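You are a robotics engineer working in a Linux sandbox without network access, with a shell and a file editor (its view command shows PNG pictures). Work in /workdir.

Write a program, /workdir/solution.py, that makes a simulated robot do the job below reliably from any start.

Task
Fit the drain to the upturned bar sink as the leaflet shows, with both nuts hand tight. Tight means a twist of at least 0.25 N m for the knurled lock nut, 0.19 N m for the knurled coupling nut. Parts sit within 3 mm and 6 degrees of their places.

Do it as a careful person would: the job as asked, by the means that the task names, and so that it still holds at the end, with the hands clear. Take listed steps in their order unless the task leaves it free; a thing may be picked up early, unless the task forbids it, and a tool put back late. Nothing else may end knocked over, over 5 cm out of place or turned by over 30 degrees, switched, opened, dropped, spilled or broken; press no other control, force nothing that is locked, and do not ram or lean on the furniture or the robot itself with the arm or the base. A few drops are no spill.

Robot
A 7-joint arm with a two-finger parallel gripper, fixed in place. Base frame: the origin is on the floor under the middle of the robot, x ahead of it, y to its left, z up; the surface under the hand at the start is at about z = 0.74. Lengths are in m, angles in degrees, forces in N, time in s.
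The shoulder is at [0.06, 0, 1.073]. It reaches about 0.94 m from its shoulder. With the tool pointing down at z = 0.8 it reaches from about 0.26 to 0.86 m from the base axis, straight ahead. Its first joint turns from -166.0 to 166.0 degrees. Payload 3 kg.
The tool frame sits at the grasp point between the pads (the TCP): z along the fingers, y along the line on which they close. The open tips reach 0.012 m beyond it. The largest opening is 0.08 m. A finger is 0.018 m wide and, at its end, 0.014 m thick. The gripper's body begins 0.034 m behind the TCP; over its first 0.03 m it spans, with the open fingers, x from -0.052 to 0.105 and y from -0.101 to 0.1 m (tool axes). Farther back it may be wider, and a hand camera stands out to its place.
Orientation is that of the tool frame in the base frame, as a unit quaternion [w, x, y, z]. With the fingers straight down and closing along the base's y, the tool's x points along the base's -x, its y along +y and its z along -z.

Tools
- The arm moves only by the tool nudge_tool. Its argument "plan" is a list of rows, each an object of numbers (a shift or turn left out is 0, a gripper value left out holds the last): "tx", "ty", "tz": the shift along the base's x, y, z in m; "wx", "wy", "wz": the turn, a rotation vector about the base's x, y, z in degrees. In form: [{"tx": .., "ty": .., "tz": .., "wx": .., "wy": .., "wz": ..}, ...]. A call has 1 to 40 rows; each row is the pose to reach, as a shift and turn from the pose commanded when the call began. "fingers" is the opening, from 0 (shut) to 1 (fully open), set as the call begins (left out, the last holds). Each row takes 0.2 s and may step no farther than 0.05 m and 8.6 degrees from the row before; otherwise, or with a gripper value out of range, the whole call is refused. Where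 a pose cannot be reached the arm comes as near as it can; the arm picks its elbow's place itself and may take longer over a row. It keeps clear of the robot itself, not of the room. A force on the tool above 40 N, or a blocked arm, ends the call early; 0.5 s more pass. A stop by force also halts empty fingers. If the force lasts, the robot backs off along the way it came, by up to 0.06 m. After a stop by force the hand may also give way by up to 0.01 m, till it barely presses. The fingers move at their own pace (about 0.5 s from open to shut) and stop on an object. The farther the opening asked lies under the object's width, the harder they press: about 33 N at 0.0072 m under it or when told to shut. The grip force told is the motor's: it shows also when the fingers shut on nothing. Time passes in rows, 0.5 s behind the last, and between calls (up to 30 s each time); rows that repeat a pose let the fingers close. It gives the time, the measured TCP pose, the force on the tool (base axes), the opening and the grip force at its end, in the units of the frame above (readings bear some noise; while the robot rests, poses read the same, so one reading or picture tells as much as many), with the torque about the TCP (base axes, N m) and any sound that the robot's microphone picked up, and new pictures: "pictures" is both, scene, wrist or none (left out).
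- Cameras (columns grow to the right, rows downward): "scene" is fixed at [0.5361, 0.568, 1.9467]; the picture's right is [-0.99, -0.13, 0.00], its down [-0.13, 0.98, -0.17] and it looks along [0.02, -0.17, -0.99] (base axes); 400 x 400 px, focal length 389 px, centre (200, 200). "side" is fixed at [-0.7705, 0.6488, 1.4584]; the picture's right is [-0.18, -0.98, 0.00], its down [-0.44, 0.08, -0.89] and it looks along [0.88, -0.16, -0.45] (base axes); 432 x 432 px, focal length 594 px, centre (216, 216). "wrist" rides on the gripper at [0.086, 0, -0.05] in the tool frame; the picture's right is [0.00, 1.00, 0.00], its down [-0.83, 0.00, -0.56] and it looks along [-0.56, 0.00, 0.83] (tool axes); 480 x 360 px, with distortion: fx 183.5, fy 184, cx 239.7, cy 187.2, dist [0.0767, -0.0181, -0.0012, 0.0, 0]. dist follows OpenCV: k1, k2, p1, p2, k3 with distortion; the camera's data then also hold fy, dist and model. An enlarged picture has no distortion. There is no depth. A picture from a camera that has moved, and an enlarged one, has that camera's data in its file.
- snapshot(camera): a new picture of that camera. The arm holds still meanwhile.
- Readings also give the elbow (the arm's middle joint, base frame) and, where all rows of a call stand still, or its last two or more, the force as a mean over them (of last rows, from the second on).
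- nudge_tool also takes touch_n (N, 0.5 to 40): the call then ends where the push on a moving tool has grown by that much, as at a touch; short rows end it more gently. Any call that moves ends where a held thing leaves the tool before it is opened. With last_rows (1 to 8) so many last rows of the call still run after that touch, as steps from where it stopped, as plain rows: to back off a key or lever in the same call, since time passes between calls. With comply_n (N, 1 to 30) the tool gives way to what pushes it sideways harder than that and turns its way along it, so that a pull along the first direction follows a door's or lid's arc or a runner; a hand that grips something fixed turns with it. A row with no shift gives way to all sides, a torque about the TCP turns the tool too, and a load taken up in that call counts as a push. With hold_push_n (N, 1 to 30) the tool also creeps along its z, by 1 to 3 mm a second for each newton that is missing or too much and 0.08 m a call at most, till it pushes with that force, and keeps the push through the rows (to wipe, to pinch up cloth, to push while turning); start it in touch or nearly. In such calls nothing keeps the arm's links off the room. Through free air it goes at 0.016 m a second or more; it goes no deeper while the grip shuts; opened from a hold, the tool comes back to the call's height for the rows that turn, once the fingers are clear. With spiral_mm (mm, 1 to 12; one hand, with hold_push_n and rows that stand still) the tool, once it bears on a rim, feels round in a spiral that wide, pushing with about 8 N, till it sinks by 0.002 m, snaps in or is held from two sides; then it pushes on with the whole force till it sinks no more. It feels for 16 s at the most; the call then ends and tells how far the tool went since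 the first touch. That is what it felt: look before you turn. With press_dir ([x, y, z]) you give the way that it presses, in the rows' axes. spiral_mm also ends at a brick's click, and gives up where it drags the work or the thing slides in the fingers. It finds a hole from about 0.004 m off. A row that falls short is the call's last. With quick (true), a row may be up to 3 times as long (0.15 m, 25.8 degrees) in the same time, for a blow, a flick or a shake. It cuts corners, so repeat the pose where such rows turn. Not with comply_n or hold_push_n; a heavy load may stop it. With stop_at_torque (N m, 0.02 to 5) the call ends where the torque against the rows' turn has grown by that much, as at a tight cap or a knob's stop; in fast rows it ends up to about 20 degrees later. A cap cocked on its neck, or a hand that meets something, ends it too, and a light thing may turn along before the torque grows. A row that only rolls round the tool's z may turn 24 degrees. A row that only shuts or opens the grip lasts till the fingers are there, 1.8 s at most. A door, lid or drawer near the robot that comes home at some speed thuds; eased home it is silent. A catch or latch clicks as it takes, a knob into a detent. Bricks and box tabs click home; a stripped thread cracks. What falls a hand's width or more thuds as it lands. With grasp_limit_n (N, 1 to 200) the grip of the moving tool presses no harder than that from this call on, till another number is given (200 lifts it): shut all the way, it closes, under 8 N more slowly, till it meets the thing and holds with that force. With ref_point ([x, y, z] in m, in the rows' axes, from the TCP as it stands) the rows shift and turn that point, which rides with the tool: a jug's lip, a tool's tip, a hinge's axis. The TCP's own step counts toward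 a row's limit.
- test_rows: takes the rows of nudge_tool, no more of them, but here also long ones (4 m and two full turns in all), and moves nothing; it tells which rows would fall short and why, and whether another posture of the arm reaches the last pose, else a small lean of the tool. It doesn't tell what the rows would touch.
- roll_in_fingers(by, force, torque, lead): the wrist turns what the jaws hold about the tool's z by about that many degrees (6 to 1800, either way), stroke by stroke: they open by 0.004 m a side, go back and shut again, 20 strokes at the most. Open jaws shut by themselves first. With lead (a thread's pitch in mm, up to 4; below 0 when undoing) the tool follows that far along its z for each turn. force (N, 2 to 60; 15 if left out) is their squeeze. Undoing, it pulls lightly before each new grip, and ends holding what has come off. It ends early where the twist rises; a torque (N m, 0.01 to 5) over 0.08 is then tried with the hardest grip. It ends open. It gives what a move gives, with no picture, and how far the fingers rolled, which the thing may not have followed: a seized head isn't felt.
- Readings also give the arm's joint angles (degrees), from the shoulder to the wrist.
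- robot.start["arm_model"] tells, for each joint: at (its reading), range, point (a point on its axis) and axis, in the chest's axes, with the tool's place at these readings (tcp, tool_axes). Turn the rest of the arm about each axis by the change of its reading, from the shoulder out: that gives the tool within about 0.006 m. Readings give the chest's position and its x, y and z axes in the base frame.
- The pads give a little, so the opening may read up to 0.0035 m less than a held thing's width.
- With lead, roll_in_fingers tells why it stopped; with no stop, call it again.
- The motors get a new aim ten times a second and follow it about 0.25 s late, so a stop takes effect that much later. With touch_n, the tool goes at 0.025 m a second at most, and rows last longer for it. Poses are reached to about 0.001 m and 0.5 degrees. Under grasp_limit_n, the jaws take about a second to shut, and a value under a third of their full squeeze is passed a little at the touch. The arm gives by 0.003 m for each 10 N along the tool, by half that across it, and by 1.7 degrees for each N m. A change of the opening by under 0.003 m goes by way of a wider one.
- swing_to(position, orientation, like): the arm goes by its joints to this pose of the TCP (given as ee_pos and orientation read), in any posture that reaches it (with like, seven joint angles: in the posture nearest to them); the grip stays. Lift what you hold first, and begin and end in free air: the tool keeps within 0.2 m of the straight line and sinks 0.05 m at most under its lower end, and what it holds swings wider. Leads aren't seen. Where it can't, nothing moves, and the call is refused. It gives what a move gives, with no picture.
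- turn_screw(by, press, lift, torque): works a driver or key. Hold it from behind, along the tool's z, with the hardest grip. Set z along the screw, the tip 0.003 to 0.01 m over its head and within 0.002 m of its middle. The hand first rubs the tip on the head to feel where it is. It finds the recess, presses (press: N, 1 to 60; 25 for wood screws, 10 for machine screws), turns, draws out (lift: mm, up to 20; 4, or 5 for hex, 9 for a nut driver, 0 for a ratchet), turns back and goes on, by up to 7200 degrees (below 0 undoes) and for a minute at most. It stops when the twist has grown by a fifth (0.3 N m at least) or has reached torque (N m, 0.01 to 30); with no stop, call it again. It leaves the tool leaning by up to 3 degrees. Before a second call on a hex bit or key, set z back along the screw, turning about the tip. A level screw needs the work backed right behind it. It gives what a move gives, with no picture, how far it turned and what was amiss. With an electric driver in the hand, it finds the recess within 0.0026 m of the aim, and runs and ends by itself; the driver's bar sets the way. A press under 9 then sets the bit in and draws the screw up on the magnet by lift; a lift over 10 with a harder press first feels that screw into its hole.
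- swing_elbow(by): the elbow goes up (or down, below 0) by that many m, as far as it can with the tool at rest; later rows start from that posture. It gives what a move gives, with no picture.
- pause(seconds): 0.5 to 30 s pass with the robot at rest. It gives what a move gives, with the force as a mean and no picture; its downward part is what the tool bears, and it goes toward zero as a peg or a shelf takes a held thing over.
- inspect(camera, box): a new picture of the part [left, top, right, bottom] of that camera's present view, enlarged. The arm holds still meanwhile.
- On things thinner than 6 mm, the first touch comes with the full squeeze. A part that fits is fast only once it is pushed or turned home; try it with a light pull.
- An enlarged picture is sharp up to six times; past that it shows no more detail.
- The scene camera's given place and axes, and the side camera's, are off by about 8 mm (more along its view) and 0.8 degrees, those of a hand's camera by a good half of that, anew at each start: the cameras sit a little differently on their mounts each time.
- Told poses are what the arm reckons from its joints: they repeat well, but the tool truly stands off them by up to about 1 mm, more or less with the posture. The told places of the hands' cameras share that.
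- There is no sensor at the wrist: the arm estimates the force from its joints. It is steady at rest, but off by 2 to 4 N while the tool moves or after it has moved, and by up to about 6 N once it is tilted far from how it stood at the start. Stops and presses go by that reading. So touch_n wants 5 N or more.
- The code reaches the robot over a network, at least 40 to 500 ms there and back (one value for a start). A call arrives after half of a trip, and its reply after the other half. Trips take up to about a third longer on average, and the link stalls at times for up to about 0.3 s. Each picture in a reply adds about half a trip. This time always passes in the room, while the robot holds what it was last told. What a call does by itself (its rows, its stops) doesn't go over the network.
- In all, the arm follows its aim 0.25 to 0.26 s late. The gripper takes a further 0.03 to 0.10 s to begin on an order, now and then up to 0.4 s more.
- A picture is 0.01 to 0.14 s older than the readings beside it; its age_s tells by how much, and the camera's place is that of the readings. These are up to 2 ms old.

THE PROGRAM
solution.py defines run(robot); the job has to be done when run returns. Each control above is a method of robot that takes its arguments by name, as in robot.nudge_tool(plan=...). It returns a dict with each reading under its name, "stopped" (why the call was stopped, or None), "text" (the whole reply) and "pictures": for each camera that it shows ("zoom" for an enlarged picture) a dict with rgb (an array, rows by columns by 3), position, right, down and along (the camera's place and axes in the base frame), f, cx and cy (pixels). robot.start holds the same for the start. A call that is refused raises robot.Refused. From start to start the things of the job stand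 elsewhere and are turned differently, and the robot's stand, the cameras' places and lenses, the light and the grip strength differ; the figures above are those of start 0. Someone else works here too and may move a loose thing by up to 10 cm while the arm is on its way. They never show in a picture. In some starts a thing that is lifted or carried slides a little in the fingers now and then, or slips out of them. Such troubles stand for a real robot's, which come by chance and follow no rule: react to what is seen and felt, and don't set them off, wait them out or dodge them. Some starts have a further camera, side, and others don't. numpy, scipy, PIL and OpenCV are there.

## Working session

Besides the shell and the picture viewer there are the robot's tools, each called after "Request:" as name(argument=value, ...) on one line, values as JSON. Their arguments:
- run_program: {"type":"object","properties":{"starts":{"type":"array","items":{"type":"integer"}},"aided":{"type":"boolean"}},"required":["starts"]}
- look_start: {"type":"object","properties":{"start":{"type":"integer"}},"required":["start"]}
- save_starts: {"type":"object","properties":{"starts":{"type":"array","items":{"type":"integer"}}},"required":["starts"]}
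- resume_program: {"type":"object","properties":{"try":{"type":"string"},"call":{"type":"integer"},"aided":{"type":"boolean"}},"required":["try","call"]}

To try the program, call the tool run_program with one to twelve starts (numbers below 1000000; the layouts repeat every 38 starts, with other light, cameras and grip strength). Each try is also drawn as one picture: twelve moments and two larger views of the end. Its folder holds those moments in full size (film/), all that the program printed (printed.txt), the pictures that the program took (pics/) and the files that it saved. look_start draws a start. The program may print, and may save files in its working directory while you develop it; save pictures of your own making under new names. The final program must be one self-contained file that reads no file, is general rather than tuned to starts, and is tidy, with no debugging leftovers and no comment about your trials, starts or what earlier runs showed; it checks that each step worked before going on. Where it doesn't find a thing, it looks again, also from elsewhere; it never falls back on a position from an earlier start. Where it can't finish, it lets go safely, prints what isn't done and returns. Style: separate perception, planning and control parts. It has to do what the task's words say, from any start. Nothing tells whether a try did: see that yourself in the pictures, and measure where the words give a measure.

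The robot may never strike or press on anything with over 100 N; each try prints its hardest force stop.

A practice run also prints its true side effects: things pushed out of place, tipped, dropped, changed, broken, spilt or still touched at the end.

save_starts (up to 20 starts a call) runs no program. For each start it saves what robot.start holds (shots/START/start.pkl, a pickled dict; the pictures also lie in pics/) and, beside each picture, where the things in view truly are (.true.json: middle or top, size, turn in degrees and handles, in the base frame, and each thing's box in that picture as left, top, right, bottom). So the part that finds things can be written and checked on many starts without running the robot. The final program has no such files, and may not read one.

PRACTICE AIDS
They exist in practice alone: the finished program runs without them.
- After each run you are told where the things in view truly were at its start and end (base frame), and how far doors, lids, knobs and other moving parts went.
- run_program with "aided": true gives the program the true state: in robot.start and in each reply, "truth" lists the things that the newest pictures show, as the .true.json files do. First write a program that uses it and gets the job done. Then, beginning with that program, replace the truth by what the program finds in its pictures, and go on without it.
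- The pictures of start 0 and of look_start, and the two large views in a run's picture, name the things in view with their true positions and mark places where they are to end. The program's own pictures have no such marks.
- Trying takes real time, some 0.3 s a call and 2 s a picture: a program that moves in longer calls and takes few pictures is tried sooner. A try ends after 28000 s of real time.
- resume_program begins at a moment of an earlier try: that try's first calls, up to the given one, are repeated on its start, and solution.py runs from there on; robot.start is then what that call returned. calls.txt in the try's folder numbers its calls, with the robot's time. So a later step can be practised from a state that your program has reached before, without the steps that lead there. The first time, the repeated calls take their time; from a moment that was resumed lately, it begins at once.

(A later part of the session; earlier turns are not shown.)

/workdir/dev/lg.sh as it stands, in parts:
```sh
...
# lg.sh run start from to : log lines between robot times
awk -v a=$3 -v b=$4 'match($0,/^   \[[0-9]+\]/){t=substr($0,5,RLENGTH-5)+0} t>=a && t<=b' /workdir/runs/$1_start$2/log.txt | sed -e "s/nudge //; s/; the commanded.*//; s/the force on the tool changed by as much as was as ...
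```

```bash
cd /workdir; sed -n 1,275p src/c_plan.py
```

```text
# ======================================================================================
# Planning
# ======================================================================================

def hand_axes(yaw, lean=0.0):
    """The tool's axes with the hand camera facing yaw and the fingers leaning forward that way."""
    return turn(yaw * UP) @ turn([0, -lean, 0]) @ np.diag([-1.0, 1.0, -1.0])


class Kinematics:
    """The arm's joints, from the model that the robot gives of itself."""
    MARGIN = 4.0

    def __init__(self, start):
        model, chest = start["arm_model"], np.array(start["chest position"])
        self.at = np.array(model["at"], float)
        self.low, self.high = np.array(model["range"], float).T + [[self.MARGIN], [-self.MARGIN]]
        self.points = np.array(model["point"]) + chest
        self.axes = unit(model["axis"])
        self.tool = Pose(np.array(model["tcp"]) + chest, Rotation.from_matrix(np.array(model["tool_axes"]).T).as_matrix())
        self.shoulder = self.points[1]

    def forward(self, joints):
        """The tool's pose, and a point on each joint's axis with that axis."""
        rotations = turn(self.axes * (joints - self.at)[:, None])
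        link, points, axes = upright(np.zeros(3)), [], []
        for point, axis, rotation in zip(self.points, self.axes, rotations):
            points.append(link.to_world(point))
            axes.append(link.R @ axis)
            link = link @ Pose(point - rotation @ point, rotation)
        return link @ self.tool, np.array(points), np.array(axes)

    def solve(self, pose, like):
        """Joint angles near like that reach the pose with the elbow up, or None."""
        joints = np.array(like, float)
        low = np.maximum(self.low, [-360, -360, -360, 31, -360, -360, -360])
        for count in range(60):
            tool, points, axes = self.forward(joints)
            error = np.r_[pose.p - tool.p, 0.3 * np.radians(rotvec_of(pose.R @ tool.R.T))]
            if np.linalg.norm(error) < 0.3 * MM and count > 4:
                return joints
            jacobian = np.vstack([np.cross(axes, tool.p - points).T, 0.3 * axes.T])
            jacobian[:, (joints <= low) | (joints >= self.high)] *= 0.2
            inverse = jacobian.T @ np.linalg.inv(jacobian @ jacobian.T + 2e-4 * np.eye(6))
            ease = np.zeros(7)
            ease[2] = -0.5 * np.radians(joints[2]) * (count < 12)
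            step = np.degrees(inverse @ error + ease - inverse @ (jacobian @ ease))
            joints = np.clip(joints + step * min(1, 20 / (np.abs(step).max() + 1e-9)), low, self.high)
        return None

    def posture(self, pose):
        """The plain posture for a pose: elbow up, forearm toward the wrist. None if out of reach."""
        wrist = pose.p - 0.21 * pose.axis
        first = azimuth(wrist - self.shoulder)
        yaw = azimuth(np.cross(pose.R[:, 1], UP))
        last = wrap(first - yaw + 45) - 45
        return self.solve(pose, [first, 25, 0, 100, 0, 55, np.clip(last, self.low[6], self.high[6])])


class Scene:
    """What stands where. The bench's frame is the sink's first, with y away from the robot."""
    BOARD = np.array([[-440, -180], [440, 160]]) * MM
    TABLE = np.array([[-800, -225], [455, 500]]) * MM
    TILE = 0.06

    def __init__(self, sink):
        self.sink = sink
        self.bench = sink if sink.R[:, 1] @ sink.p > 0 else sink.turned(turn(180 * UP), sink.p)
        self.board_z = sink.p[2] - SINK.HEIGHT
        self.over_parts = self.board_z + TAILPIECE.height + 0.015
        self.loose = {}
        self.fitted = {}
        self.rails = []

    def on_axis(self, part, foot):
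        """The pose of a part on the spud's axis with its foot that high over the mouth."""
        return upright(self.sink.p + (foot + part.height / 2) * UP)

    def foot(self, part, pose):
        """How high over the spud's mouth the middle of the part's foot is."""
        return pose.p[2] - part.height / 2 - self.sink.p[2]

    def is_at_spud(self, pose):
        return apart(pose.p, self.sink.p) < 0.018

    def is_under_mouth(self, part, pose):
        return self.is_at_spud(pose) and pose.p[2] + part.extent(pose.axis[2]) < self.sink.p[2]

    def note_fitted(self, part, pose):
        self.fitted[part] = self.sink.inverse() @ pose

    def note(self, sighting):
        """Takes a sighting of a loose part in place of those that it contradicts."""
        part, place = sighting.shape, sighting.pose.p
        self.loose = {shape: old for shape, old in self.loose.items() if not clash(old, sighting)}
        self.loose[part] = sighting
        raised = abs(place[2] - part.height / 2 - self.board_z - RAILS_HEIGHT) < 3.5 * MM
        if part in THIN_RINGS and raised and tilt(part, sighting.pose) < 5:
            self.rails = [pose for pose in self.rails if apart(pose.p, place) > 0.03]
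            self.rails.append(Pose(flat(place) + self.board_z * UP, self.bench.R))

    def things(self, but=()):
        everything = [(part, seen.pose) for part, seen in self.loose.items()] + [(RAILS, pose) for pose in self.rails]
        everything += [(part, self.sink @ pose) for part, pose in self.fitted.items()]
        return [(shape, pose) for shape, pose in everything if shape not in but]

    def within(self, points, bounds, margin=0.0):
        q = self.bench.to_local(points)[..., :2]
        return ((q > bounds[0] + margin) & (q < bounds[1] - margin)).all(axis=-1)

    def screens(self, *but):
        """What may hide other things from a camera."""
        return [(SINK, self.sink)] + [(s, p) for s, p in self.things(but) if s is TAILPIECE or s in self.fitted]

    def ground(self, points):
        """The height of the surface under the points."""
        out = np.abs(self.sink.to_local(points)[..., :2]).max(axis=-1)
        z = np.where(self.within(points, self.BOARD), self.board_z, self.board_z - SINK.BOARD_THICKNESS)
        z = np.where(out < 141 * MM, self.board_z + 2 * MM, z)
        return np.where(out < 100 * MM, self.sink.p[2] - SINK.SPUD_HEIGHT, z)

    def floor(self, middle, half):
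        """Points spread over the bench round the sink, within half of the middle."""
        points = self.sink.to_world(lattice((0.7, 0.4, 0), self.TILE))
        out = np.abs(self.sink.to_local(points)[:, :2]).max(axis=1)
        points = points[(out > 0.15) & self.within(points, self.TABLE, -self.TILE / 2)]
        points = points[np.abs((points - middle) @ self.bench.R)[:, :2].max(axis=1) < half + self.TILE / 2]
        return np.c_[points[:, :2], self.ground(points)]

    def chart(self, middle, half, earlier_sink):
        """A fine grid on the ground round the middle, and where its points lay when the sink had the earlier pose."""
        steps = np.arange(-half, half, 1.5 * MM)
        points = middle + np.stack(np.meshgrid(steps, steps, [0]), axis=-1)[:, :, 0] @ self.bench.R.T
        points[..., 2] = self.ground(points)
        on_sink = points[..., 2:] > self.board_z + MM
        return points, np.where(on_sink, earlier_sink.to_world(self.sink.to_local(points)), points)

    def leaflet_foot(self):
        """How near the leaflet may stand, in the bench's y: behind the board, and behind any part that lies there."""
        ends = [self.bench.to_local(seen.pose.p) + [0, part.extent(self.bench.R[:, 1] @ seen.pose.axis), 0]
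                for part, seen in self.loose.items()]
        return max([0.19] + [y for x, y, _ in ends if x > -0.03])

    def room(self, points, but=()):
        """The least distance of the points from all that stands up from the ground."""
        q, b = self.sink.to_local(points), self.bench.to_local(points)
        over_top, off_axis = q[:, 2] + SINK.SPUD_HEIGHT, np.hypot(q[:, 0], q[:, 1])
        corner = np.abs(q[:, :2]) - (0.079 - 0.11 * np.minimum(over_top, 0))[:, None]
        height = points[:, 2] - self.board_z
        bowl = np.where(over_top < -2 * MM, outside(*corner.T) - 0.025, np.inf)
        spud = np.minimum(outside(off_axis - 0.019, q[:, 2]), outside(off_axis - 0.023, q[:, 2] + 0.024))
        leaflet = outside(0.9 * (self.leaflet_foot() + 0.45 * height - b[:, 1]), -0.03 - b[:, 0], height - 0.3)
        tray = outside(b[:, 0] + 0.5, height - 0.07)
        others = [shape.distance(pose.to_local(points)) for shape, pose in self.things(but)]
        return float(np.min([bowl, spud, leaflet, tray] + others))

    def headroom(self, points):
        return float((points[:, 2] - self.ground(points)).min())


BODY_POINTS = np.vstack([block.surface(7 * MM) for block in BODY_BLOCKS[:-1]] + [BODY_BLOCKS[-1].surface(15 * MM)])


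@functools.lru_cache(maxsize=64)
def finger_points(gap):
    return np.vstack([block.surface(4 * MM) for block in finger_blocks(gap)])


def hand_points(gap):
    return np.vstack([BODY_POINTS, finger_points(gap)])


def tip_depth(lean):
    """How far under the grasp point the fingertips reach when the hand leans."""
    return TIP * np.cos(np.radians(lean)) + 9.5 * MM * abs(np.sin(np.radians(lean)))


@dataclass
class Grasp:
    pose: Pose
    width: float
    opening: float
    hover: Pose
    closing: float
    across: bool


class Planner:
    """Chooses the hand's poses and the ways between them."""
    WRIST_REACH = 0.712
    SPINS = np.arange(-105, 196, 15)
    SLIDE = 0.06
    LEANS = (0, 8, -8, 15, -15, 22, -22, 30, -30, -38, -46, -54, -62)

    def __init__(self, kinematics, scene):
        self.kinematics, self.scene = kinematics, scene
        self.shoulder = kinematics.shoulder

    def bearing(self, point):
        return azimuth(point - self.shoulder)

    def polar(self, pose):
        """A hand's pose as its radius, bearing, height, spin from that bearing, and tip."""
        level = pose.R @ hand_axes(0).T
        yaw = np.degrees(2 * np.arctan2(*Rotation.from_matrix(level).as_quat()[2:]))
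        bearing = self.bearing(pose.p)
        return np.r_[apart(pose.p, self.shoulder), bearing, pose.p[2], wrap(yaw - bearing - 45) + 45,
                     rotvec_of(turn(-yaw * UP) @ level)[:2]]

    def from_polar(self, polar):
        radius, bearing, z, spin, *tip = polar
        return Pose(flat(self.shoulder) + radius * heading(bearing) + z * UP,
                    turn((bearing + spin) * UP) @ turn([*tip, 0]) @ hand_axes(0))

    def spin(self, pose):
        return self.polar(pose)[3]

    def wrist(self, pose):
        """About where the middle of the wrist is."""
        flange = pose.p - 0.207 * pose.axis
        out = flange - self.shoulder
        return flange - 0.088 * unit(out - (out @ pose.axis) * pose.axis)

    def overreach(self, pose):
        """How much farther from the shoulder the wrist would have to be than it easily goes."""
        return max(0.0, np.linalg.norm(self.wrist(pose) - self.shoulder) - self.WRIST_REACH)

    def within_reach(self, pose):
        """The pose, drawn in toward the robot as far as the arm's reach asks."""
        for _ in range(4):
            pose = pose.shifted(-self.overreach(pose) * heading(self.bearing(pose.p)))
        return pose

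    def reaches(self, pose):
        """Whether the arm gets there with its links clear of the scene."""
        joints = self.kinematics.posture(pose) if self.overreach(pose) < 0.012 else None
        if joints is None:
            return False
        points = self.kinematics.forward(joints)[1]
        return self.clears_links(np.vstack([np.linspace(points[3], points[5], 8), pose.p - 0.207 * pose.axis]))

    def clears_links(self, middles):
        """Whether there is room for the arm's thick links round these points."""
        over_bowl = SINK.BOWL.distance(self.scene.sink.to_local(middles)).min()
        return min(self.scene.room(middles), self.scene.headroom(middles), over_bowl) > 0.07

    def clearance(self, poses, points, but=()):
        return min(min(self.scene.room(q, but), self.scene.headroom(q)) for q in (p.to_world(points) for p in poses))

    def between(self, start, goal):
        a, b = self.polar(start), self.polar(goal)
        change = np.abs(b - a)
        length = np.linalg.norm([change[0], np.radians(change[1]) * max(a[0], b[0]), change[2]])
        turned = np.linalg.norm([b[1] + b[3] - a[1] - a[3], *change[4:]])
        count = int(max(length / 0.03, turned / 7)) + 1
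        return [self.from_polar(a + (b - a) * k / count) for k in range(1, count)] + [goal]

    def route(self, start, goal, points):
        """Poses from start to goal that keep the points (tool frame) clear: up, round and down."""
        least = min(self.clearance([start, goal], points), 4 * MM) - MM
        near = apart(start.p, goal.p) < 0.03 and np.linalg.norm(rotvec_of(goal.R @ start.R.T)) < 20
        if near and self.clearance(self.between(start, goal), points) > least:
            return self.between(start, goal)
        for z in np.arange(min(start.p[2], goal.p[2]), 1.3, 0.015):
            a, b = (self.within_reach(p.shifted((z - p.p[2]) * UP)) if z > p.p[2] else p for p in (start, goal))
            across = [a] + [self.within_reach(pose) for pose in self.between(a, b)[:-1]] + [b]
            lowest = min(pose.to_world(points)[:, 2].min() for pose in across)
            if (lowest > self.scene.over_parts and self.clearance(across, points) > 0.018
                    and self.clears_links(np.array([self.wrist(pose) for pose in across]))):
                up, down = self.between(start, a), self.between(b, goal)
                if self.clearance(up + down, points) > least:
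                    return up + across[1:] + down
        raise NoWay("there is no clear way")

    def lookout(self, start, target, height, merit):
```

```bash
cd /workdir; cat src/d_control.py; sed -n 1,300p src/e_job.py
```

```text
# ======================================================================================
# Control
# ======================================================================================

class Arm:
    """Moves the hand and keeps the last readings."""
    ROW_TIME = 0.2
    MOST_ROWS = 36

    def __init__(self, robot):
        self.robot = robot
        self.kinematics = Kinematics(robot.start)
        self.read(robot.start)
        self.aim = self.pose

    def read(self, reply):
        w, x, y, z = reply["orientation"]
        self.pose = Pose(np.array(reply["ee_pos"], float), Rotation.from_quat([x, y, z, w]).as_matrix())
        self.joints = np.array(reply["joint angles"], float)
        self.gap, self.twist = reply["finger_gap"], reply["moment"][2]
        self.stopped, self.text = reply["stopped"], reply.get("text", "")

    def call(self, tool, **arguments):
        try:
            self.read(getattr(self.robot, tool)(**arguments))
        except self.robot.Refused as refusal:
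            raise Failure(f"the robot refused: {refusal}") from None
        if "left the tool" in self.text:
            self.aim = self.pose
            raise Slip("it slipped out of the fingers")

    def nudge(self, poses, **options):
        """Runs one row to each pose. Returns whether the last was reached."""
        names = ("tx", "ty", "tz", "wx", "wy", "wz")
        rows = [np.r_[pose.p - self.aim.p, rotvec_of(pose.R @ self.aim.R.T)] for pose in poses]
        self.call("nudge_tool", plan=[dict(zip(names, map(float, row))) for row in rows], **options)
        reached = not self.stopped and "out of reach" not in self.text
        self.aim = poses[-1] if reached else self.pose
        return reached

    def follow(self, waypoints, speed=0.2, spin=40.0, rest=0, **options):
        """Goes through the poses in straight lines. Returns whether nothing stopped it."""
        path, last = [], self.aim
        for goal in waypoints:
            shift, rotvec = goal.p - last.p, rotvec_of(goal.R @ last.R.T)
            count = int(np.ceil(max(np.linalg.norm(shift) / speed, np.linalg.norm(rotvec) / spin, 1e-6) / self.ROW_TIME))
            path += [Pose(last.p + shift * k / count, turn(rotvec * k / count) @ last.R) for k in range(1, count + 1)]
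            last = goal
        while path:
            rows = []
            while path and len(rows) < self.MOST_ROWS and np.linalg.norm(rotvec_of(path[0].R @ self.aim.R.T)) < 150:
                rows.append(path.pop(0))
            if not self.nudge(rows + rows[-1:] * (0 if path else rest), **options):
                return False
        return True

    def shift(self, by, speed=0.05, rest=0, **options):
        return self.follow([self.aim.shifted(by)], speed, rest=rest, **options)

    def resync(self, share=1.0):
        """In free air: takes the measured pose for the commanded one."""
        self.aim = Pose(self.aim.p + share * (self.pose.p - self.aim.p),
                        turn(share * rotvec_of(self.pose.R @ self.aim.R.T)) @ self.aim.R)

    def make_up_miss(self):
        """In free air: goes the rest of the way, where a stop has left the commanded pose in doubt."""
        goal = self.aim
        if np.linalg.norm(goal.p - self.pose.p) > 1.6 * MM or np.linalg.norm(rotvec_of(goal.R @ self.pose.R.T)) > 1.2:
            self.hold_still(2)
            self.resync()
            self.follow([goal], 0.05, rest=2)

    def settle(self, pose, within=0.3 * MM):
        """Goes exactly to a pose close by. The arm ignores tiny steps, so each try comes in from above."""
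        for _ in range(3):
            self.follow([pose.shifted(2 * MM * UP), pose], 0.05, rest=1)
            miss = apart(self.pose.p, pose.p)
            self.resync(0.6)
            if miss < within:
                break

    def raise_elbow(self):
        """In free air: brings back an elbow that has wandered sideways."""
        if abs(self.joints[2]) > 22:
            self.call("swing_elbow", by=0.2)
            self.resync()

    def hold_still(self, rows=3, **options):
        return self.nudge([self.aim] * rows, **options)

    def mean_twist(self, count):
        """The torque about the upright, as the mean of that many readings at rest."""
        readings = []
        for _ in range(count):
            self.hold_still(1)
            readings.append(self.twist)
        return float(np.mean(readings))

    def open(self, gap=FULL_GAP):
        self.hold_still(3, fingers=float(np.clip(gap / FULL_GAP, 0, 1)))

    def grip(self, force, gap=0.0):
        self.hold_still(8, fingers=float(gap / FULL_GAP), grasp_limit_n=float(force))


class Eye:
    """The cameras."""

    def __init__(self, robot, arm):
        self.robot, self.arm = robot, arm
        self.lens = View(self.picture("wrist"))
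        self.told_on_tool = arm.pose.inverse() @ self.lens.told
        self.mount = upright(np.zeros(3))

    def picture(self, camera):
        return self.robot.snapshot(camera=camera)["pictures"][camera]

    def hand_screens(self, hand):
        return [(block, hand) for block in finger_blocks(self.arm.gap) + [PALM]]

    def preview(self, hand, screens=()):
        """The hand camera as it would stand with the hand at that pose."""
        return self.lens.seen_from(hand @ self.told_on_tool @ self.mount, self.hand_screens(hand) + list(screens))

    def overviews(self):
        """Whole pictures of the fixed camera and of the hand's."""
        return View(self.picture("scene")), View(self.picture("wrist"), self.mount, self.hand_screens(self.arm.pose))

    def close_up(self, points, screens=()):
        """An enlarged picture of the hand camera round the points."""
        xy = self.preview(self.arm.pose).project(np.array(points)).clip(0, self.lens.size)
        middle, half = (xy.max(axis=0) + xy.min(axis=0)) / 2, (xy.max(axis=0) - xy.min(axis=0)) / 2
        half = self.lens.size / 2 * np.clip((half / (self.lens.size / 2)).max(), 1 / 6, 1)
        middle = np.clip(middle, half, self.lens.size - half)
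        box = [int(v) for v in np.r_[middle - half, middle + half]]
        picture = self.robot.inspect(camera="wrist", box=box)["pictures"]["zoom"]
        return View(picture, self.mount, self.hand_screens(self.arm.pose) + list(screens))


# ======================================================================================
# The job
# ======================================================================================

@dataclass
class Record:
    """A picture of a square of the bench, with the poses that the hand and the sink then had."""
    HALF = 0.25
    square: np.ndarray
    view: View
    hand: Pose
    sink: Pose


class Fitter:
    """Takes the steps of the leaflet, and checks each before the next."""
    TRIES = 16

    def __init__(self, robot):
        self.arm = Arm(robot)
        self.eye = Eye(robot, self.arm)
        self.scene = self.planner = None
        self.part = self.held = self.taken_at = None
        self.astray = False
        self.blocked, self.records = [], []

    # ---- getting about ----

    def go(self, goal):
        """Takes the hand to the goal. Down among the parts it goes slowly, and stops at a touch."""
        points = hand_points(self.arm.gap)
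        if self.held is not None:
            points = np.vstack([points, self.held.to_world(self.part.frame())])
        route = self.planner.route(self.arm.aim, goal, points)
        free = len(route)
        while free and route[free - 1].to_world(points)[:, 2].min() < self.scene.over_parts - 0.01:
            free -= 1
        if not (self.arm.follow(route[:free], 0.2 if self.held is None else 0.16, rest=2)
                and self.arm.follow(route[free:], 0.025, rest=2, touch_n=10)):
            self.blocked.append(goal)
            raise Failure("the arm was stopped on its way")
        self.arm.make_up_miss()

    def look_from(self, hand):
        self.go(hand)
        self.arm.raise_elbow()
        if self.arm.gap < FULL_GAP - 2 * MM:
            self.arm.open()

    def look_at(self, part, poses, reach, fit=examine):
        frame = np.vstack([pose.to_world(part.frame(4 * MM + max(reach))) for pose in poses])
        return fit(self.eye.close_up(frame, self.scene.screens(part)), part, poses, reach)

    # ---- the sink ----

    def glimpse_sink(self):
        """The best sighting of the sink in whole pictures from where the hand is."""
        places = lattice((0.9, 0.9, 0), 0.12) + (TABLE_Z + SINK.BOARD_THICKNESS + SINK.HEIGHT) * UP
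        places = places[np.abs(np.hypot(places[:, 0], places[:, 1]) - 0.6) < 0.32]
        return max((spot_sink(view, places[view.shows(places, 10)], 0.12) for view in self.eye.overviews()),
                   key=lambda sighting: sighting.score)

    def find_sink(self):
        """Looks for the sink from high up, from one place after another. Returns its pose."""
        planner = self.planner or Planner(self.arm.kinematics, None)
        first = planner.bearing(self.arm.pose.p)
        for swing in (None, 0, -35, 35, -70, 70):
            if swing is not None:
                self.fly(planner, planner.from_polar([0.45, np.clip(first + swing, -120, 120), 1.15, 0, 0, 0]))
            glimpse = self.glimpse_sink()
            if glimpse.score < 0.35:
                continue
            guess = glimpse.pose
            self.fly(planner, planner.within_reach(Pose(guess.p + 0.2 * UP, hand_axes(planner.bearing(guess.p)))))
            seen = spot_sink(self.eye.close_up(guess.to_world(SINK.frame(0.12))), [guess.p], 0.08)
            if seen.score > 0.4:
                return seen.pose
        raise Failure("the sink is not to be seen")

    def fly(self, planner, goal):
        """Goes to a pose that lies above everything on the table."""
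        start = planner.within_reach(self.arm.aim.shifted(max(0.0, 1.08 - self.arm.aim.p[2]) * UP))
        if not self.arm.follow([start] + planner.between(start, goal), rest=2):
            raise Failure("the arm was stopped on its way")
        self.arm.raise_elbow()

    def measure_sink(self):
        """Finds the sink and learns from it how the hand camera sits on its mount."""
        for _ in range(3):
            guess = self.find_sink()
            self.scene = Scene(guess)
            self.planner = Planner(self.arm.kinematics, self.scene)
            views = []
            for spin, lean, ahead, up in ((0, 0, 0.04, 0.1), (0, 28, -0.03, 0.08), (80, 0, 0, 0.05),
                                          (80, -20, 0.06, 0.08), (-70, 0, 0, 0.05), (0, 0, 0, 0.05)):
                yaw = self.planner.bearing(guess.p) + spin
                self.go(self.planner.within_reach(Pose(guess.p + up * UP + ahead * heading(yaw), hand_axes(yaw, lean))))
                views.append(self.eye.close_up(guess.to_world(SINK.frame(0.065))))
            mount, sink, misfit = calibrate(views, guess)
            if misfit < 0.8 and min(fit_score(view, SINK, sink) for view in views) > 0.25:
                self.eye.mount = mount
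                self.scene = self.planner.scene = Scene(sink)
                return
        raise Failure("the sink could not be measured")

    def check_sink(self):
        """Measures the sink anew from close by. If it has gone, finds it again and returns False."""
        screens = self.scene.screens()[1:] + ([(self.part, self.arm.pose @ self.held)] if self.held is not None else [])
        sink = self.scene.sink
        view = self.eye.close_up(sink.to_world(SINK.frame(0.06)), screens)
        seen = examine_sink(view, [sink.turned(turn(a * UP), sink.p) for a in (-4, -2, 0, 2, 4)], 6 * MM)
        self.scene.sink = seen.pose if seen.score > 0.25 else self.find_sink()
        return seen.score > 0.25

    # ---- finding parts ----

    def look_over(self, middle, half, height, unlike=None):
        """Takes the hand camera that high over a square of the bench, if asked at right angles to a view.

        Returns points on the square, and points on and over it.
        """
        middle, screens = flat(middle) + self.scene.ground(middle) * UP, self.scene.screens()
        square = middle + lattice((half, half, 0), half / 2) @ self.scene.bench.R.T
        space = np.vstack([square, middle + 0.8 * (square - middle) + min(half, TAILPIECE.height) * UP])

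        def merit(hand):
            view = self.eye.preview(hand, screens)
            swing = azimuth(view.camera.p - middle) - azimuth(unlike.camera.p - middle) if unlike else 90
            return view.shows(space).mean() * min(1.0, 1.3 * abs(np.sin(np.radians(swing))))

        self.look_from(self.planner.lookout(self.arm.aim, middle, height, merit))
        return square, space

    def confirm(self, guess, reach):
        """Takes a close look at a part that seems to be there."""
        part, pose = guess.shape, guess.pose
        poses = [pose]
        if part is not TAILPIECE and not has_toppled(part, pose):
            poses += leaning(Pose(pose.p, turn_onto(top_side(part, pose), UP) @ pose.R), [15])
        return self.look_at(part, poses, reach, examine_both_ways if self.astray and part is self.part else examine)

    def scan(self, middle, half, height):
        """Looks over a square of the bench and notes the parts that stand in it."""
        scene, screens = self.scene, self.scene.screens(TAILPIECE)
        square, space = self.look_over(middle, half, height)
        near, wide = self.eye.close_up(square, screens), self.eye.close_up(space, screens)
        known = [seen for part, seen in scene.loose.items() if wide.holds(part, seen.pose)]
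        guesses = [Sighting(seen.shape, seen.pose, 1.0) for seen in known]
        floor = scene.floor(middle, half)
        for part in [part for part in PARTS if part not in scene.fitted] + [HOLDER]:
            view = wide if part is TAILPIECE else near
            guesses += spot_part(view, part, floor[view.shows(floor, -20)], Scene.TILE, scene.ground)
        found = []
        for guess in sorted(guesses, key=lambda guess: -guess.score):
            if guess.score > LEAST_SCORE and not any(clash(guess, seen) and seen.score > SURE_SCORE for seen in found):
                found.append(self.confirm(guess, (6 * MM, 6 * MM, 4 * MM)))
        for seen in known:
            del scene.loose[seen.shape]
        for seen in sorted(found, key=lambda seen: seen.score):
            if seen.score > FAIR_SCORE and seen.score > min(SURE_SCORE, scene.loose.get(seen.shape, seen).score - 0.01):
                scene.note(seen)

    def survey(self, part):
        """Looks the bench over on both sides of the sink, and then before and behind it, till the part shows."""
        sides = sorted(self.scene.bench.to_world([(-0.3, 0, 0), (0.3, 0, 0)]), key=lambda p: apart(p, self.arm.pose.p))
        for middle in sides + list(self.scene.bench.to_world([(0, -0.17, 0), (0, 0.17, 0)])):
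            with contextlib.suppress(NoWay):
                self.scan(middle, 0.2, 0.3)
            if part in self.scene.loose and self.scene.loose[part].score > SURE_SCORE:
                return

    def take_stock(self):
        """Looks for the parts that have not been seen yet, so that nothing is set down on them."""
        sought = self.scene.loose[self.part]
        for part in PARTS:
            if part not in self.scene.fitted and part not in self.scene.loose:
                self.survey(part)
        self.scene.note(sought)

    def record(self):
        """Keeps pictures of the whole bench, to tell later where something has fallen."""
        for middle in self.scene.bench.to_world([(0.3, -0.03, 0), (0, 0, 0), (-0.3, -0.03, 0)]):
            with contextlib.suppress(NoWay):
                height = 0.3 + (self.scene.board_z - self.scene.ground(middle)) / 2
                square, _ = self.look_over(middle, Record.HALF, height)
                square[:, 2] = self.scene.board_z
                self.records.append(Record(square, self.eye.close_up(square), self.arm.aim, self.scene.sink))

    def new_places(self):
        """Yields the places that now show most of what the kept pictures do not, apart from the spud."""
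        top = TAILPIECE.height if TAILPIECE in self.scene.fitted else 0.01
        screens = [(block, self.scene.sink) for block in (SINK.BOWL, Block([-0.03, -0.03, -0.047], [0.03, 0.03, top]))]
        peaks, places = [], []
        for record in self.records:
            self.look_from(record.hand)
            points, was = self.scene.chart(record.square.mean(axis=0), Record.HALF, record.sink)
            peaks += novelties(record.view, self.eye.close_up(record.square, screens), was, points)
        for _, point in sorted(peaks, key=lambda peak: -peak[0]):
            if self.scene.within(point, Scene.TABLE) and all(apart(point, place) > 0.03 for place in places):
                places.append(point)
        yield from places[:8]

    def study_at(self, part, place, reach):
        """Looks at a place from two sides for a part that may lie in any way."""
        views = []
        for _ in range(2):
            _, space = self.look_over(place, 0.06 + part.height / 4, 0.16, *views)
            views.append(self.eye.close_up(space, self.scene.screens(part)))
        return study(views, part, place, reach)

    def find_fallen(self, part):
        """Looks for the part where it was last, and then where the bench has changed."""
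        last = self.scene.loose.pop(part, None)
        best, reach = Sighting(part, None, LEAST_SCORE), max(0.036, 0.6 * part.height)
        for place in itertools.chain([last.pose.p] if last else [], self.new_places()):
            with contextlib.suppress(NoWay):
                seen = self.study_at(part, flat(place) + self.scene.ground(place) * UP, (reach, reach, 0))
                best = max(best, seen, key=lambda sighting: sighting.score)
            if best.score > FAIR_SCORE:
                break
        if best.pose:
            self.scan(best.pose.p, 0.13, 0.19)
            self.scene.note(best)

    def find_standing(self, part):
        """Looks for the part among those that are laid out, and then from closer by."""
        for _ in range(2):
            if part not in self.scene.loose:
                self.survey(part)
            if part not in self.scene.loose:
                return
            place = self.scene.loose[part].pose.p
            self.scan(place, 0.13, 0.19)
            if part in self.scene.loose and apart(self.scene.loose[part].pose.p, place) < 0.06:
                return

    def locate(self, part):
        """Makes sure where the part lies and what lies round it."""
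        for find in (self.find_standing, self.find_fallen)[::-1 if self.astray else 1]:
            find(part)
            if part in self.scene.loose:
                return
            self.astray = True

    # ---- taking parts ----

    def approach(self, part):
        """Brings the open fingers over the part and measures it from there. Returns the grasp."""
        seen = self.scene.loose[part]
        grasp = self.planner.grasp(self.arm.aim, part, seen.pose, self.blocked)
        for _ in range(4):
            self.go(grasp.hover)
            seen = self.confirm(seen, (9 * MM, 9 * MM, 6 * MM))
            if seen.score < 0.33:
                del self.scene.loose[part]
                raise Failure("it is not where it seemed to be")
            self.scene.note(seen)
            grasp = self.planner.grasp(self.arm.aim, part, seen.pose, self.blocked)
            if (np.linalg.norm(grasp.hover.p - self.arm.aim.p) < 5 * MM
                    and np.linalg.norm(rotvec_of(grasp.hover.R @ self.arm.aim.R.T)) < 8):
                break
        self.go(grasp.hover)
        return grasp

    def pick(self, part):
        grasp = self.approach(part)
        self.arm.open(grasp.opening)
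        self.arm.follow([grasp.pose], 0.012 if part in THIN_RINGS else 0.025, rest=1, touch_n=6)
        if self.arm.pose.p[2] - grasp.pose.p[2] > (7 * MM if grasp.across or part in THIN_RINGS else 2.5 * MM):
            self.blocked.append(grasp.pose)
            raise Failure("the fingers met something on the way down")
        self.arm.grip(HANDLING[part].force, grasp.closing)
        if not 0.6 * grasp.width < self.arm.gap < grasp.width + 4 * MM:
            self.arm.open(grasp.opening)
            self.blocked.append(grasp.pose)
            raise Failure("the fingers did not close on it")
        self.held, self.taken_at = self.arm.pose.inverse() @ self.scene.loose.pop(part).pose, self.arm.pose
        if grasp.across:
            self.held = self.held.turned(turn_onto(self.held.axis, self.held.axis * [1, 0, 1]), np.zeros(3))
        if not self.arm.follow([grasp.hover], 0.025, touch_n=15):
            raise Failure("it does not come up")

    def shove(self, part):
        """Slides a part that lies out of reach, or too near other things, along the ground with one finger."""
        for _ in range(2):
            over, down, *slide = self.planner.shoving(part, self.scene.loose[part].pose, self.blocked)
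            self.look_from(over)
            seen = self.confirm(self.scene.loose[part], (9 * MM, 9 * MM, 4 * MM))
            if seen.score > FAIR_SCORE:
                self.scene.note(seen)
        self.blocked.append(over)
        self.arm.follow([down], 0.025, touch_n=6)
        self.arm.follow([step.shifted((self.arm.aim.p[2] - down.p[2]) * UP) for step in slide], 0.025, touch_n=10)
        self.scene.loose[part].pose.p += flat(self.arm.pose.p - down.p)
        self.arm.shift(0.04 * UP, touch_n=20)

    def check_hold(self):
        """Measures how the part sits in the fingers."""
        hand, part = self.arm.pose, self.part
        if self.arm.gap < 0.5 * HANDLING[part].width:
```

```bash
cd /workdir; sed -n 300,602p src/e_job.py; cat dev/x2.py
```

```text
        if self.arm.gap < 0.5 * HANDLING[part].width:
            raise Slip("it is no longer in the fingers")
        pose = hand @ self.held
        for swings, cocks, reach in (((0, -8, 8), [], 4 * MM), (range(-40, 41, 10), [14], 12 * MM)):
            poses = [pose.turned(turn(a * hand.R[:, 1]), pose.p) for a in swings] + leaning(pose, cocks)[1:]
            seen = self.look_at(part, poses, [reach] * 3)
            if seen.fit > 0.42:
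                break
        if seen.fit < 0.25:
            raise Failure("it cannot be made out in the fingers")
        self.held = hand.inverse() @ seen.pose

    def set_down(self, hand):
        """Lowers the held part till it stands, with the hand at about that pose, and lets go."""
        self.go(hand.shifted(0.05 * UP))
        self.arm.shift(-0.052 * UP, 0.015, touch_n=7)
        self.release()

    def release(self):
        self.arm.open(self.arm.gap + 0.012)
        self.note_parting()

    def note_parting(self):
        """Notes where the held part has left the hand."""
        self.scene.note(Sighting(self.part, self.arm.pose @ self.held, 0.0))
        self.held = None

    def set_up(self, part):
        """Turns a part that had toppled toward upright, as far as this hold allows."""
        self.check_hold()
        self.set_down(self.planner.setting_up(self.arm.aim, part, self.held, self.arm.gap))
        self.arm.shift(0.04 * UP, touch_n=20)

    def put_back(self):
        """Sets the held part back where it was taken, or else on what is under it."""
        try:
            self.set_down(self.taken_at)
        except Slip:
            raise
        except Failure:
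            self.arm.shift((self.scene.board_z - self.arm.aim.p[2]) * UP, 0.025, touch_n=7)

    def let_go(self, trouble):
        """After trouble: puts down a part that is still held, and lifts the hand clear."""
        self.astray |= self.held is not None
        if self.held is not None and not isinstance(trouble, Slip):
            with contextlib.suppress(Slip):
                self.put_back()
        if self.held is not None:
            self.note_parting()
        self.arm.open(self.arm.gap + 6 * MM)
        if self.scene and self.planner.clearance([self.arm.pose], hand_points(self.arm.gap)) < 0.06:
            self.arm.shift(0.04 * UP, rest=2, touch_n=20)
        self.arm.resync()

    # ---- setting parts on the spud ----

    def aim_point(self, part, foot):
        """Where the part's middle has to be, with its foot that high, to pass what it goes over."""
        point = self.scene.on_axis(part, foot).p
        if part is COUPLING_NUT:
            point[:2] = (self.scene.sink @ self.scene.fitted[TAILPIECE]).to_world(TAILPIECE.height / 2 * UP)[:2]
        return point

    def align(self, part):
        """Brings the held part upright over the spud, by sight of both."""
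        foot = HANDLING[part].entry + (0.045 if part is COUPLING_NUT else 0.011)
        for _ in range(5):
            axes = self.planner.placing(self.arm.aim, part, self.held, self.arm.gap)
            self.go(self.planner.presenting(part, self.held, axes, self.aim_point(part, foot)))
            self.check_hold()
            if not self.check_sink():
                continue
            if part is COUPLING_NUT:
                self.check_tailpiece()
            goal = self.planner.presenting(part, self.held, self.arm.pose.R, self.aim_point(part, foot))
            if apart(goal.p, self.arm.pose.p) < 2 * MM and np.linalg.norm(rotvec_of(goal.R @ self.arm.pose.R.T)) < 3:
                return goal
        raise Failure("it could not be lined up with the spud")

    def check_tailpiece(self):
        pose = self.scene.sink @ self.scene.fitted[TAILPIECE]
        screens = self.scene.screens(TAILPIECE) + ([(self.part, self.arm.pose @ self.held)] if self.held is not None else [])
        seen = examine(self.eye.close_up(pose.to_world(TAILPIECE.frame(6 * MM)), screens), TAILPIECE, [pose], [2 * MM] * 3)
        if seen.fit < 0.25:
            raise Failure("the tailpiece is not to be seen on the spud")
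        self.scene.note_fitted(TAILPIECE, seen.pose)

    def lower(self, part, over):
        """Lowers the part from the pose over the spud. Returns whether it went on."""
        handling = HANDLING[part]
        start = over.shifted((handling.entry + 6 * MM - self.scene.foot(part, over @ self.held)) * UP)
        lowest = self.planner.lowest_foot(part, self.held, over.R, self.arm.gap)
        if lowest > handling.entry + 5 * MM:
            start = over
        self.arm.settle(start, 0.2 * MM)
        self.arm.shift((lowest - self.scene.foot(part, self.arm.aim @ self.held)) * UP, 0.012, rest=1, touch_n=6)
        foot = self.scene.foot(part, self.arm.pose @ self.held)
        if foot < max(lowest, handling.seat) + 3 * MM or (part in WIDE_RINGS and foot < -0.015):
            return True
        self.arm.shift(0.015 * UP)
        return False

    def place(self, part):
        for attempt in range(6):
            offset = 0.6 * MM * heading(90 * attempt) * (attempt > 1)
            if self.lower(part, self.align(part).shifted(offset)):
                break
        else:
            raise Failure("it does not go on")
        self.release()
        self.arm.shift(0.015 * UP, 0.03)

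    def look_at_seat(self, part, seat):
        """Looks at the part on the spud, where its foot is to be at the seat."""
        top = max(HANDLING[part].entry, seat + part.height, 0.0)
        axes = hand_axes(self.planner.bearing(self.scene.sink.p) + np.clip(self.planner.spin(self.arm.aim), -60, 120))
        for _ in range(2):
            self.look_from(Pose(self.scene.sink.p + (top + 0.035) * UP, axes))
            if self.check_sink():
                break
        seen = self.look_at(part, [self.scene.on_axis(part, seat)], (1.5 * MM, 1.5 * MM, 2.5 * MM))
        if seen.score < 0.65 or not self.sits(seen, seat):
            tips = [3, 6] if part is TAILPIECE else [7, 14, 22]
            other = self.look_at(part, leaning(self.scene.on_axis(part, seat + 0.014), tips), (4 * MM, 4 * MM, 0.016))
            seen = max(seen, other, key=lambda sighting: sighting.score)
        return seen

    def sits(self, seen, seat):
        part, pose = seen.shape, seen.pose
        return (seen.score > 0.47 and abs(self.scene.foot(part, pose) - seat) < 2.2 * MM
                and apart(pose.p, self.scene.sink.p) < 2.5 * MM and tilt(part, pose) < 4.5)

    def press_down(self, part, pose):
        way = self.planner.pressing(part, pose, 0.07)
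        self.go(way[0])
        self.arm.open(0.07)
        self.arm.settle(way[0])
        self.arm.follow(way[1:], 0.012, rest=1, touch_n=10)

    def seat(self, part):
        """Returns whether the part sits in its place. A thin ring that hangs round the spud is pushed down."""
        seat, entry = HANDLING[part].seat, HANDLING[part].entry
        self.scene.loose.pop(part, None)
        for _ in range(5):
            seen = self.look_at_seat(part, seat)
            if seen.score < SURE_SCORE and not self.sits(seen, seat):
                with contextlib.suppress(NoWay):
                    seen = self.study_at(part, self.scene.sink.p + (seat + entry) / 2 * UP,
                                         (0.021, 0.021, (entry - seat) / 2))
            if self.sits(seen, seat):
                self.scene.note_fitted(part, seen.pose)
                return True
            if seen.score < LEAST_SCORE or part not in THIN_RINGS or not self.scene.is_under_mouth(part, seen.pose):
                break
            self.press_down(part, seen.pose)
        self.astray = True
        if seen.score > LEAST_SCORE:
            self.scene.note(seen)
        return False

    def is_at_spud(self, part):
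        return part in self.scene.loose and self.scene.is_at_spud(self.scene.loose[part].pose)

    def bring(self, part):
        """One attempt at getting the part to its place. Returns whether it sits there."""
        if not self.is_at_spud(part):
            self.locate(part)
        if self.is_at_spud(part) or part not in self.scene.loose:
            if self.seat(part):
                return True
            if part not in self.scene.loose:
                raise Failure("it is not to be seen")
            if part in THIN_RINGS and self.scene.is_under_mouth(part, self.scene.loose[part].pose):
                raise Failure("it still hangs on the spud")
        if has_toppled(part, self.scene.loose[part].pose):
            self.take_stock()
        try:
            self.pick(part)
        except NoWay:
            self.shove(part)
            return False
        if has_toppled(part, self.arm.pose @ self.held):
            self.set_up(part)
            return False
        self.place(part)
        return self.seat(part)

    def fit(self, part):
        self.part, self.taken_at, self.blocked, self.astray = part, None, [], False
        for _ in range(self.TRIES):
            try:
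                if self.bring(part):
                    return
            except Failure as trouble:
                print(f"The {part.name}: {trouble}.")
                self.let_go(trouble)
        raise Failure(f"the {part.name} could not be fitted")

    # ---- tightening ----

    def grip_nut(self, force):
        self.arm.grip(force)
        if abs(self.arm.gap - HANDLING[self.part].width) > 6 * MM:
            self.arm.open(HANDLING[self.part].width + 0.012)
            raise Failure("the fingers did not close on the nut")

    def try_twist(self, hand_at):
        """Turns the nut with the hardest grip, which slips round on the knurl of a tight one. Returns the twist.

        The arm's reading has a bias, so the twist is what the highest readings lie above the one with open fingers.
        """
        self.grip_nut(33)
        readings = []
        for angle in np.linspace(0, TRIAL_STROKE, 11)[1:]:
            self.arm.follow([hand_at(angle)], rest=1)
            readings.append(self.arm.twist)
        self.arm.open(HANDLING[self.part].width + 0.012)
        return np.mean(sorted(readings)[-3:]) - self.arm.mean_twist(2)

    def turn_home(self, part):
        """Works the nut like a ratchet, with a light grip till it is down. Returns the twist that it then took twice."""
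        nut = (self.scene.sink @ self.scene.fitted[part]).p
        first, last = self.planner.stroke(part, nut)
        opening, turned, twists = HANDLING[part].width + 0.012, 35, []

        def hand_at(angle, back=0.0):
            return self.planner.on_nut(part, nut + PITCH * first / 360 * UP, first + angle, back)

        def swing_back():
            self.arm.follow([hand_at(angle) for angle in np.linspace(turned, 0, 10)], rest=2)

        def angle_to_go():
            return 360 * (self.scene.foot(part, upright(nut)) - TIGHT_SEAT[part]) / PITCH

        self.go(hand_at(turned, 0.065))
        self.arm.open(opening)
        if not self.arm.follow([hand_at(turned)], 0.025, touch_n=10):
            raise Failure("the fingers met something beside the nut")
        for count in range(32):
            swing_back()
            seen = self.look_at(part, [upright(nut)], (5 * MM, 5 * MM, 2.5 * MM))
            if seen.fit < 0.25:
                raise Failure("the nut is not to be seen between the fingers")
            nut = nut + (seen.pose.p - nut) * (1.0 if apart(seen.pose.p, nut) > 2 * MM else 0.6 * UP)
            self.arm.settle(hand_at(0), 0.6 * MM)
            if not twists:
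                self.grip_nut(15)
                turned = min(max(angle_to_go(), 70), last - first)
                self.arm.follow([hand_at(angle) for angle in np.linspace(0, turned, int(turned / 5) + 1)[1:]], spin=30)
                self.arm.open(opening)
                nut = nut - PITCH * turned / 360 * UP
                if count < 18 and angle_to_go() > 80:
                    continue
                swing_back()
            twist, turned = self.try_twist(hand_at), TRIAL_STROKE
            twists = twists + [twist] if twist > 1.4 * TIGHT_TWIST[part] else []
            if len(twists) == 2:
                self.arm.follow([hand_at(turned, 0.065)], 0.05)
                return np.mean(twists)
        raise Failure("it does not get tight")

    def tighten(self, part):
        """Returns the twist that the nut has taken, once it is also seen to be all the way down."""
        for _ in range(3):
            twist = None
            try:
                twist = self.turn_home(part)
            except Failure as trouble:
                print(f"The {part.name}: {trouble}.")
                self.let_go(trouble)
            seen = self.look_at_seat(part, TIGHT_SEAT[part])
            if seen.score > FAIR_SCORE:
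                self.scene.note_fitted(part, seen.pose)
            if twist and self.sits(seen, TIGHT_SEAT[part]):
                return twist
        raise Failure(f"the {part.name} could not be tightened")

    def work(self, to_do):
        """Takes the steps in their order, and strikes each off the list when it is done."""
        self.measure_sink()
        self.record()
        while to_do:
            step, part = to_do[0]
            if step == "fit":
                self.fit(part)
                print(f"The {part.name} is in its place.")
            else:
                print(f"The {part.name} is tight: it took {self.tighten(part):.2f} N m.")
            del to_do[0]
        self.arm.shift(0.03 * UP)


def run(robot):
    to_do = [(step, part) for part in PARTS for step in ("fit", "tighten") if step == "fit" or part in TIGHT_TWIST]
    fitter = Fitter(robot)
    try:
        fitter.work(to_do)
    except Failure as trouble:
        print(f"Stopped: {trouble}.")
        print("Not done:", ", ".join(f"{step} the {part.name}" for step, part in to_do))
        with contextlib.suppress(Failure):
            fitter.let_go(trouble)


def _run(robot):
    f=Fitter(robot); f.measure_sink(); f.record(); f.part=GASKET; f.TRIES=5
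    f.scene.note(Sighting(GASKET,f.scene.on_axis(GASKET,0),0.0))
    try: f.fit(GASKET); print('done')
    except Failure as e: print(e)
```

```bash
cd /workdir; ls runs | tail -30; grep -n "" runs/038_start86/log.txt | sed -n 60,125p | sed -e "s/nudge //; s/; the commanded.*//; s/the force on the tool changed by as much as was asked/TOUCH/; s/'//g; s/grasp_limit_n/N/" | cut -c1-190
```

```text
037_start40
037_start44
037_start45
037_start46
037_start50
037_start52
037_start53
037_start54
037_start57
037_start58
038_start79
038_start80
038_start81
038_start85
038_start86
038_start87
038_start89
038_start93
038_start94
038_start97
038_start98
038_start99
039_start86
040_start86
041_start86
042_start86
043_start86
044_start86
045_start86
046_start86
60:  #20 check_hold 2.6s scale 3.3: rubber gasket fit 0.45 col 1.00 p[361.1 393.6 915.7] tilt 2.0
61:  check_hold 4.7s held [ -8.2 -29.6  14.4] [ -2.1   0.9 -57.3]
62:  #21 check_sink 0.2s scale 3.0: bar sink fit 0.60 col 1.00 p[357.2 386.2 906.8] tilt 0.0
63:  placing 1.4s polar [32.5  0.9 -2.1]
64:   [98] n3  p[327.4 380.2 933.5] F[-0.8  2.2  0.5] Mz-0.22 g5.7/14.9 j3 -0 
65:  #22 check_hold 0.9s scale 5.9: rubber gasket fit 0.53 col 1.00 p[356.4 384.4 920. ] tilt 1.0
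66:  check_hold 1.6s held [ -6.4 -28.6  13.5] [ -2.6   1.5 -57.2]
67:  #23 check_sink 0.8s scale 2.9: bar sink fit 0.61 col 1.00 p[357.3 385.9 906.5] tilt 0.0
68:   [100] n3  p[328.3 381.4 927.9] F[-1.7  2.2  0.3] Mz-0.1 g5.7/14.3 j3 -1 
69:   [101] n3  p[328.4 381.7 927.5] F[-0.8  2.4 -2.5] Mz-0.21 g5.7/15.0 j3 -0 
70:   [102] n3  p[328.7 381.7 928.9] F[-3.3  1.5 -1.6] Mz-0.22 g5.7/15.0 j3 -0 
71:   [104] n5 {touch_n: 6} p[328.5 381.6 920.6] F[-0.7  0.2  0. ] Mz-0.24 g5.7/15.0 j3 -0 
72:  lower 5.3s True foot -1.6
73:   [105] n3 {fingers: 0.221} p[328.6 381.5 920.6] F[-1.6  1.1  0.4] Mz-0.26 g17.7/0.0 j3 -0 
74:   [106] n3  p[328.1 381.7 935.6] F[-1.4  2.7 -1.4] Mz-0.26 g17.7/0.1 j3 -0 
75:   [108] n3  p[357.3 385.6 941.6] F[-1.7  2.8 -0.6] Mz-0.34 g17.7/0.1 j3 -1 
76:   [109] n3 {fingers: 1.0} p[357.3 385.6 941.6] F[-2.7  2.9 -0.1] Mz-0.36 g79.6/0.1 j3 -1 
77:  #24 check_sink 0.4s scale 3.1: bar sink fit 0.59 col 1.00 p[356.8 385.9 906.7] tilt 0.0
78:  #25 look_at_seat 0.3s scale 5.4: rubber gasket fit 0.10 col 0.09 p[356.9 387.7 858.3] tilt 4.0
79:  #26 look_at_seat 0.5s scale 3.9: rubber gasket fit 0.40 col 0.88 p[355.8 384.8 891.2] tilt 22.6
80:   [113] n12  p[346.1 375.6 926.6] F[-0.7  1.   0.3] Mz-0.27 g79.6/0.0 j3 0 
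81:   [114] n3 {fingers: 0.875} p[346.1 375.6 926.6] F[-0.6  1.2 -0.1] Mz-0.24 g70.2/0.1 j3 0 
82:   [116] n3  p[345.9 375.7 927.2] F[-1.   1.7 -0.5] Mz-0.14 g70.2/0.0 j3 0 
83:   [121] n25 {touch_n: 10} p[348.5 378.4 876.3] F[-1.5  1.9  2.5] Mz-0.19 g70.2/0.0 j3 -6 
84:   [123] n5  p[356.1 386.3 941.8] F[-1.5  1.8  0.4] Mz-0.08 g70.2/0.0 j3 -5 
85:   [124] n3 {fingers: 1.0} p[356.1 386.3 941.8] F[-1.3  1.1  0.1] Mz-0.06 g80.1/0.1 j3 -5 
86:  #27 check_sink 1.0s scale 3.9: bar sink fit 0.55 col 1.00 p[356.6 385.9 907. ] tilt 0.0
87:  #28 look_at_seat 0.3s scale 5.5: rubber gasket fit 0.16 col 0.39 p[355.9 385.4 861.7] tilt 1.9
88:  #29 look_at_seat 1.2s scale 3.3: rubber gasket fit 0.29 col 1.00 p[351.3 386.8 868.8] tilt 25.0
89:   [126] n3  p[366.7 396.4 926.5] F[-0.4  1.  -1.2] Mz-0.14 g80.1/0.2 j3 -5 
90:   [127] n3 {fingers: 0.875} p[366.7 396.4 926.6] F[-0.4  1.4 -1. ] Mz-0.1 g69.9/0.0 j3 -5 
91:   [128] n3  p[366.8 396.5 926.6] F[-0.2  1.  -0.3] Mz-0.25 g69.9/0.0 j3 -5 
92:   [130] n3  p[367.2 396.1 926.5] F[-2.6  2.5 -0.5] Mz-0.22 g69.9/0.1 j3 -5 
93:   [134] n24 {touch_n: 10} p[366.2 393.7 898.5] F[1.9 3.  2.5] Mz-0.02 g69.4/0.1 j3 -5 stopped in row 17: TOUCH
94:   [135] n4  p[354.9 385.  941.1] F[-0.1  0.9 -1.1] Mz-0.3 g69.9/0.0 j3 -4 
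95:   [136] n2  p[354.9 385.1 941. ] F[ 0.   0.3 -0.4] Mz-0.29 g69.9/0.1 j3 -4 
96:   [137] n3  p[356.5 386.1 942.7] F[-2.5  1.3 -0.6] Mz-0.12 g69.9/0.1 j3 -4 
97:   [138] n3 {fingers: 1.0} p[356.5 386.1 942.7] F[-1.5  2.6  0. ] Mz-0.04 g79.8/0.1 j3 -4 
98:  #30 check_sink 0.2s scale 4.0: bar sink fit 0.54 col 1.00 p[356.6 385.7 907. ] tilt 0.0
99:  #31 look_at_seat 0.1s scale 5.3: rubber gasket fit 0.10 col 0.35 p[354.9 387.3 856.8] tilt 0.6
100:  #32 look_at_seat 0.4s scale 3.3: rubber gasket fit 0.31 col 1.00 p[351.7 386.5 869.9] tilt 25.5
101:   [140] n4  p[368.6 395.1 927.4] F[-1.   2.6 -0.6] Mz-0.13 g79.8/0.0 j3 -4 
102:   [142] n3 {fingers: 0.875} p[368.6 395.2 927.4] F[-1.   2.8 -1.1] Mz-0.16 g69.7/0.1 j3 -4 
103:   [143] n3  p[368.5 395.2 927.5] F[-3.2  2.2 -0.4] Mz-0.25 g69.7/0.0 j3 -4 
104:   [144] n3  p[368.2 393.9 926.8] F[-1.3  2.7  0. ] Mz-0.27 g69.7/0.0 j3 -4 
105:   [145] n3  p[368.7 394.  927.3] F[-2.7  3.5 -0.7] Mz-0.25 g69.7/0.1 j3 -4 
106:   [150] n24 {touch_n: 10} p[365.5 392.8 889.4] F[-0.9  3.9  1.3] Mz-0.12 g69.7/0.0 j3 -3 stopped in row 21: TOUCH
107:   [151] n4  p[355.8 384.7 941.6] F[-2.4  2.5 -0.7] Mz0.02 g69.7/0.1 j3 -3 
108:   [153] n3 {fingers: 1.0} p[355.9 384.7 941.6] F[-2.2  2.  -0.6] Mz-0.02 g79.8/0.0 j3 -3 
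109:  #33 check_sink 0.2s scale 3.6: bar sink fit 0.52 col 1.00 p[356.7 385.7 906.9] tilt 0.0
110:  #34 look_at_seat 0.2s scale 5.5: rubber gasket fit 0.12 col 0.80 p[354.3 387.1 862.9] tilt 1.9
111:  #35 look_at_seat 0.2s scale 3.3: rubber gasket fit 0.25 col 0.88 p[349.3 388.8 869.1] tilt 2.8
112:   [158] n20  p[ 479.3  131.  1048.3] F[-3.4  0.9 -1.2] Mz-0.23 g79.8/0.1 j3 -14 
113:  #36 NOV 
114:   [162] n15  p[ 310.4  379.6 1103.8] F[-0.2  1.5 -0.9] Mz-0.05 g79.8/0.1 j3 11 
115:  #37 NOV 
116:   [167] n15  p[ 115.2  505.7 1048.5] F[-0.6  1.6  0.4] Mz-0.04 g79.8/0.2 j3 23 
117:   [168] swing n0 {by: 0.2} p[ 115.2  505.7 1048.6] F[-1.2  1.2  0.4] Mz-0.04 g79.8/0.1 j3 23 out of reach, approached as far as the arm can: row 1
118:  #38 NOV 
119:   [171] n11  p[ 186.8  540.6 1048.8] F[-3.4  1.8  0.5] Mz-0.2 g79.8/0.1 j3 20 
120:  spot 1.7s sc 0.7 ion ring 0.45/1.0 [ 62.8 608.  749.8] T2
121:  spot 2.6s sc 0.8 ure ring 0.58/1.0 [255.2 720.8 751.1] T16
122:  spot 1.7s sc 0.7 lock nut 0.52/0.6 [138.  658.1 755.2] T2
123:  spot 3.1s sc 0.8 d washer 0.28/1.0 [245.2 720.3 757.7] T16; d washer 0.28/1.0 [266.3 718.8 748.7] T0
124:  spot 2.8s sc 0.8 ling nut 0.33/0.9 [248.7 715.4 756.6] T15
125:  spot 3.5s sc 0.8 n holder 0.42/1.0 [258.6 721.2 751.7] T15
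```

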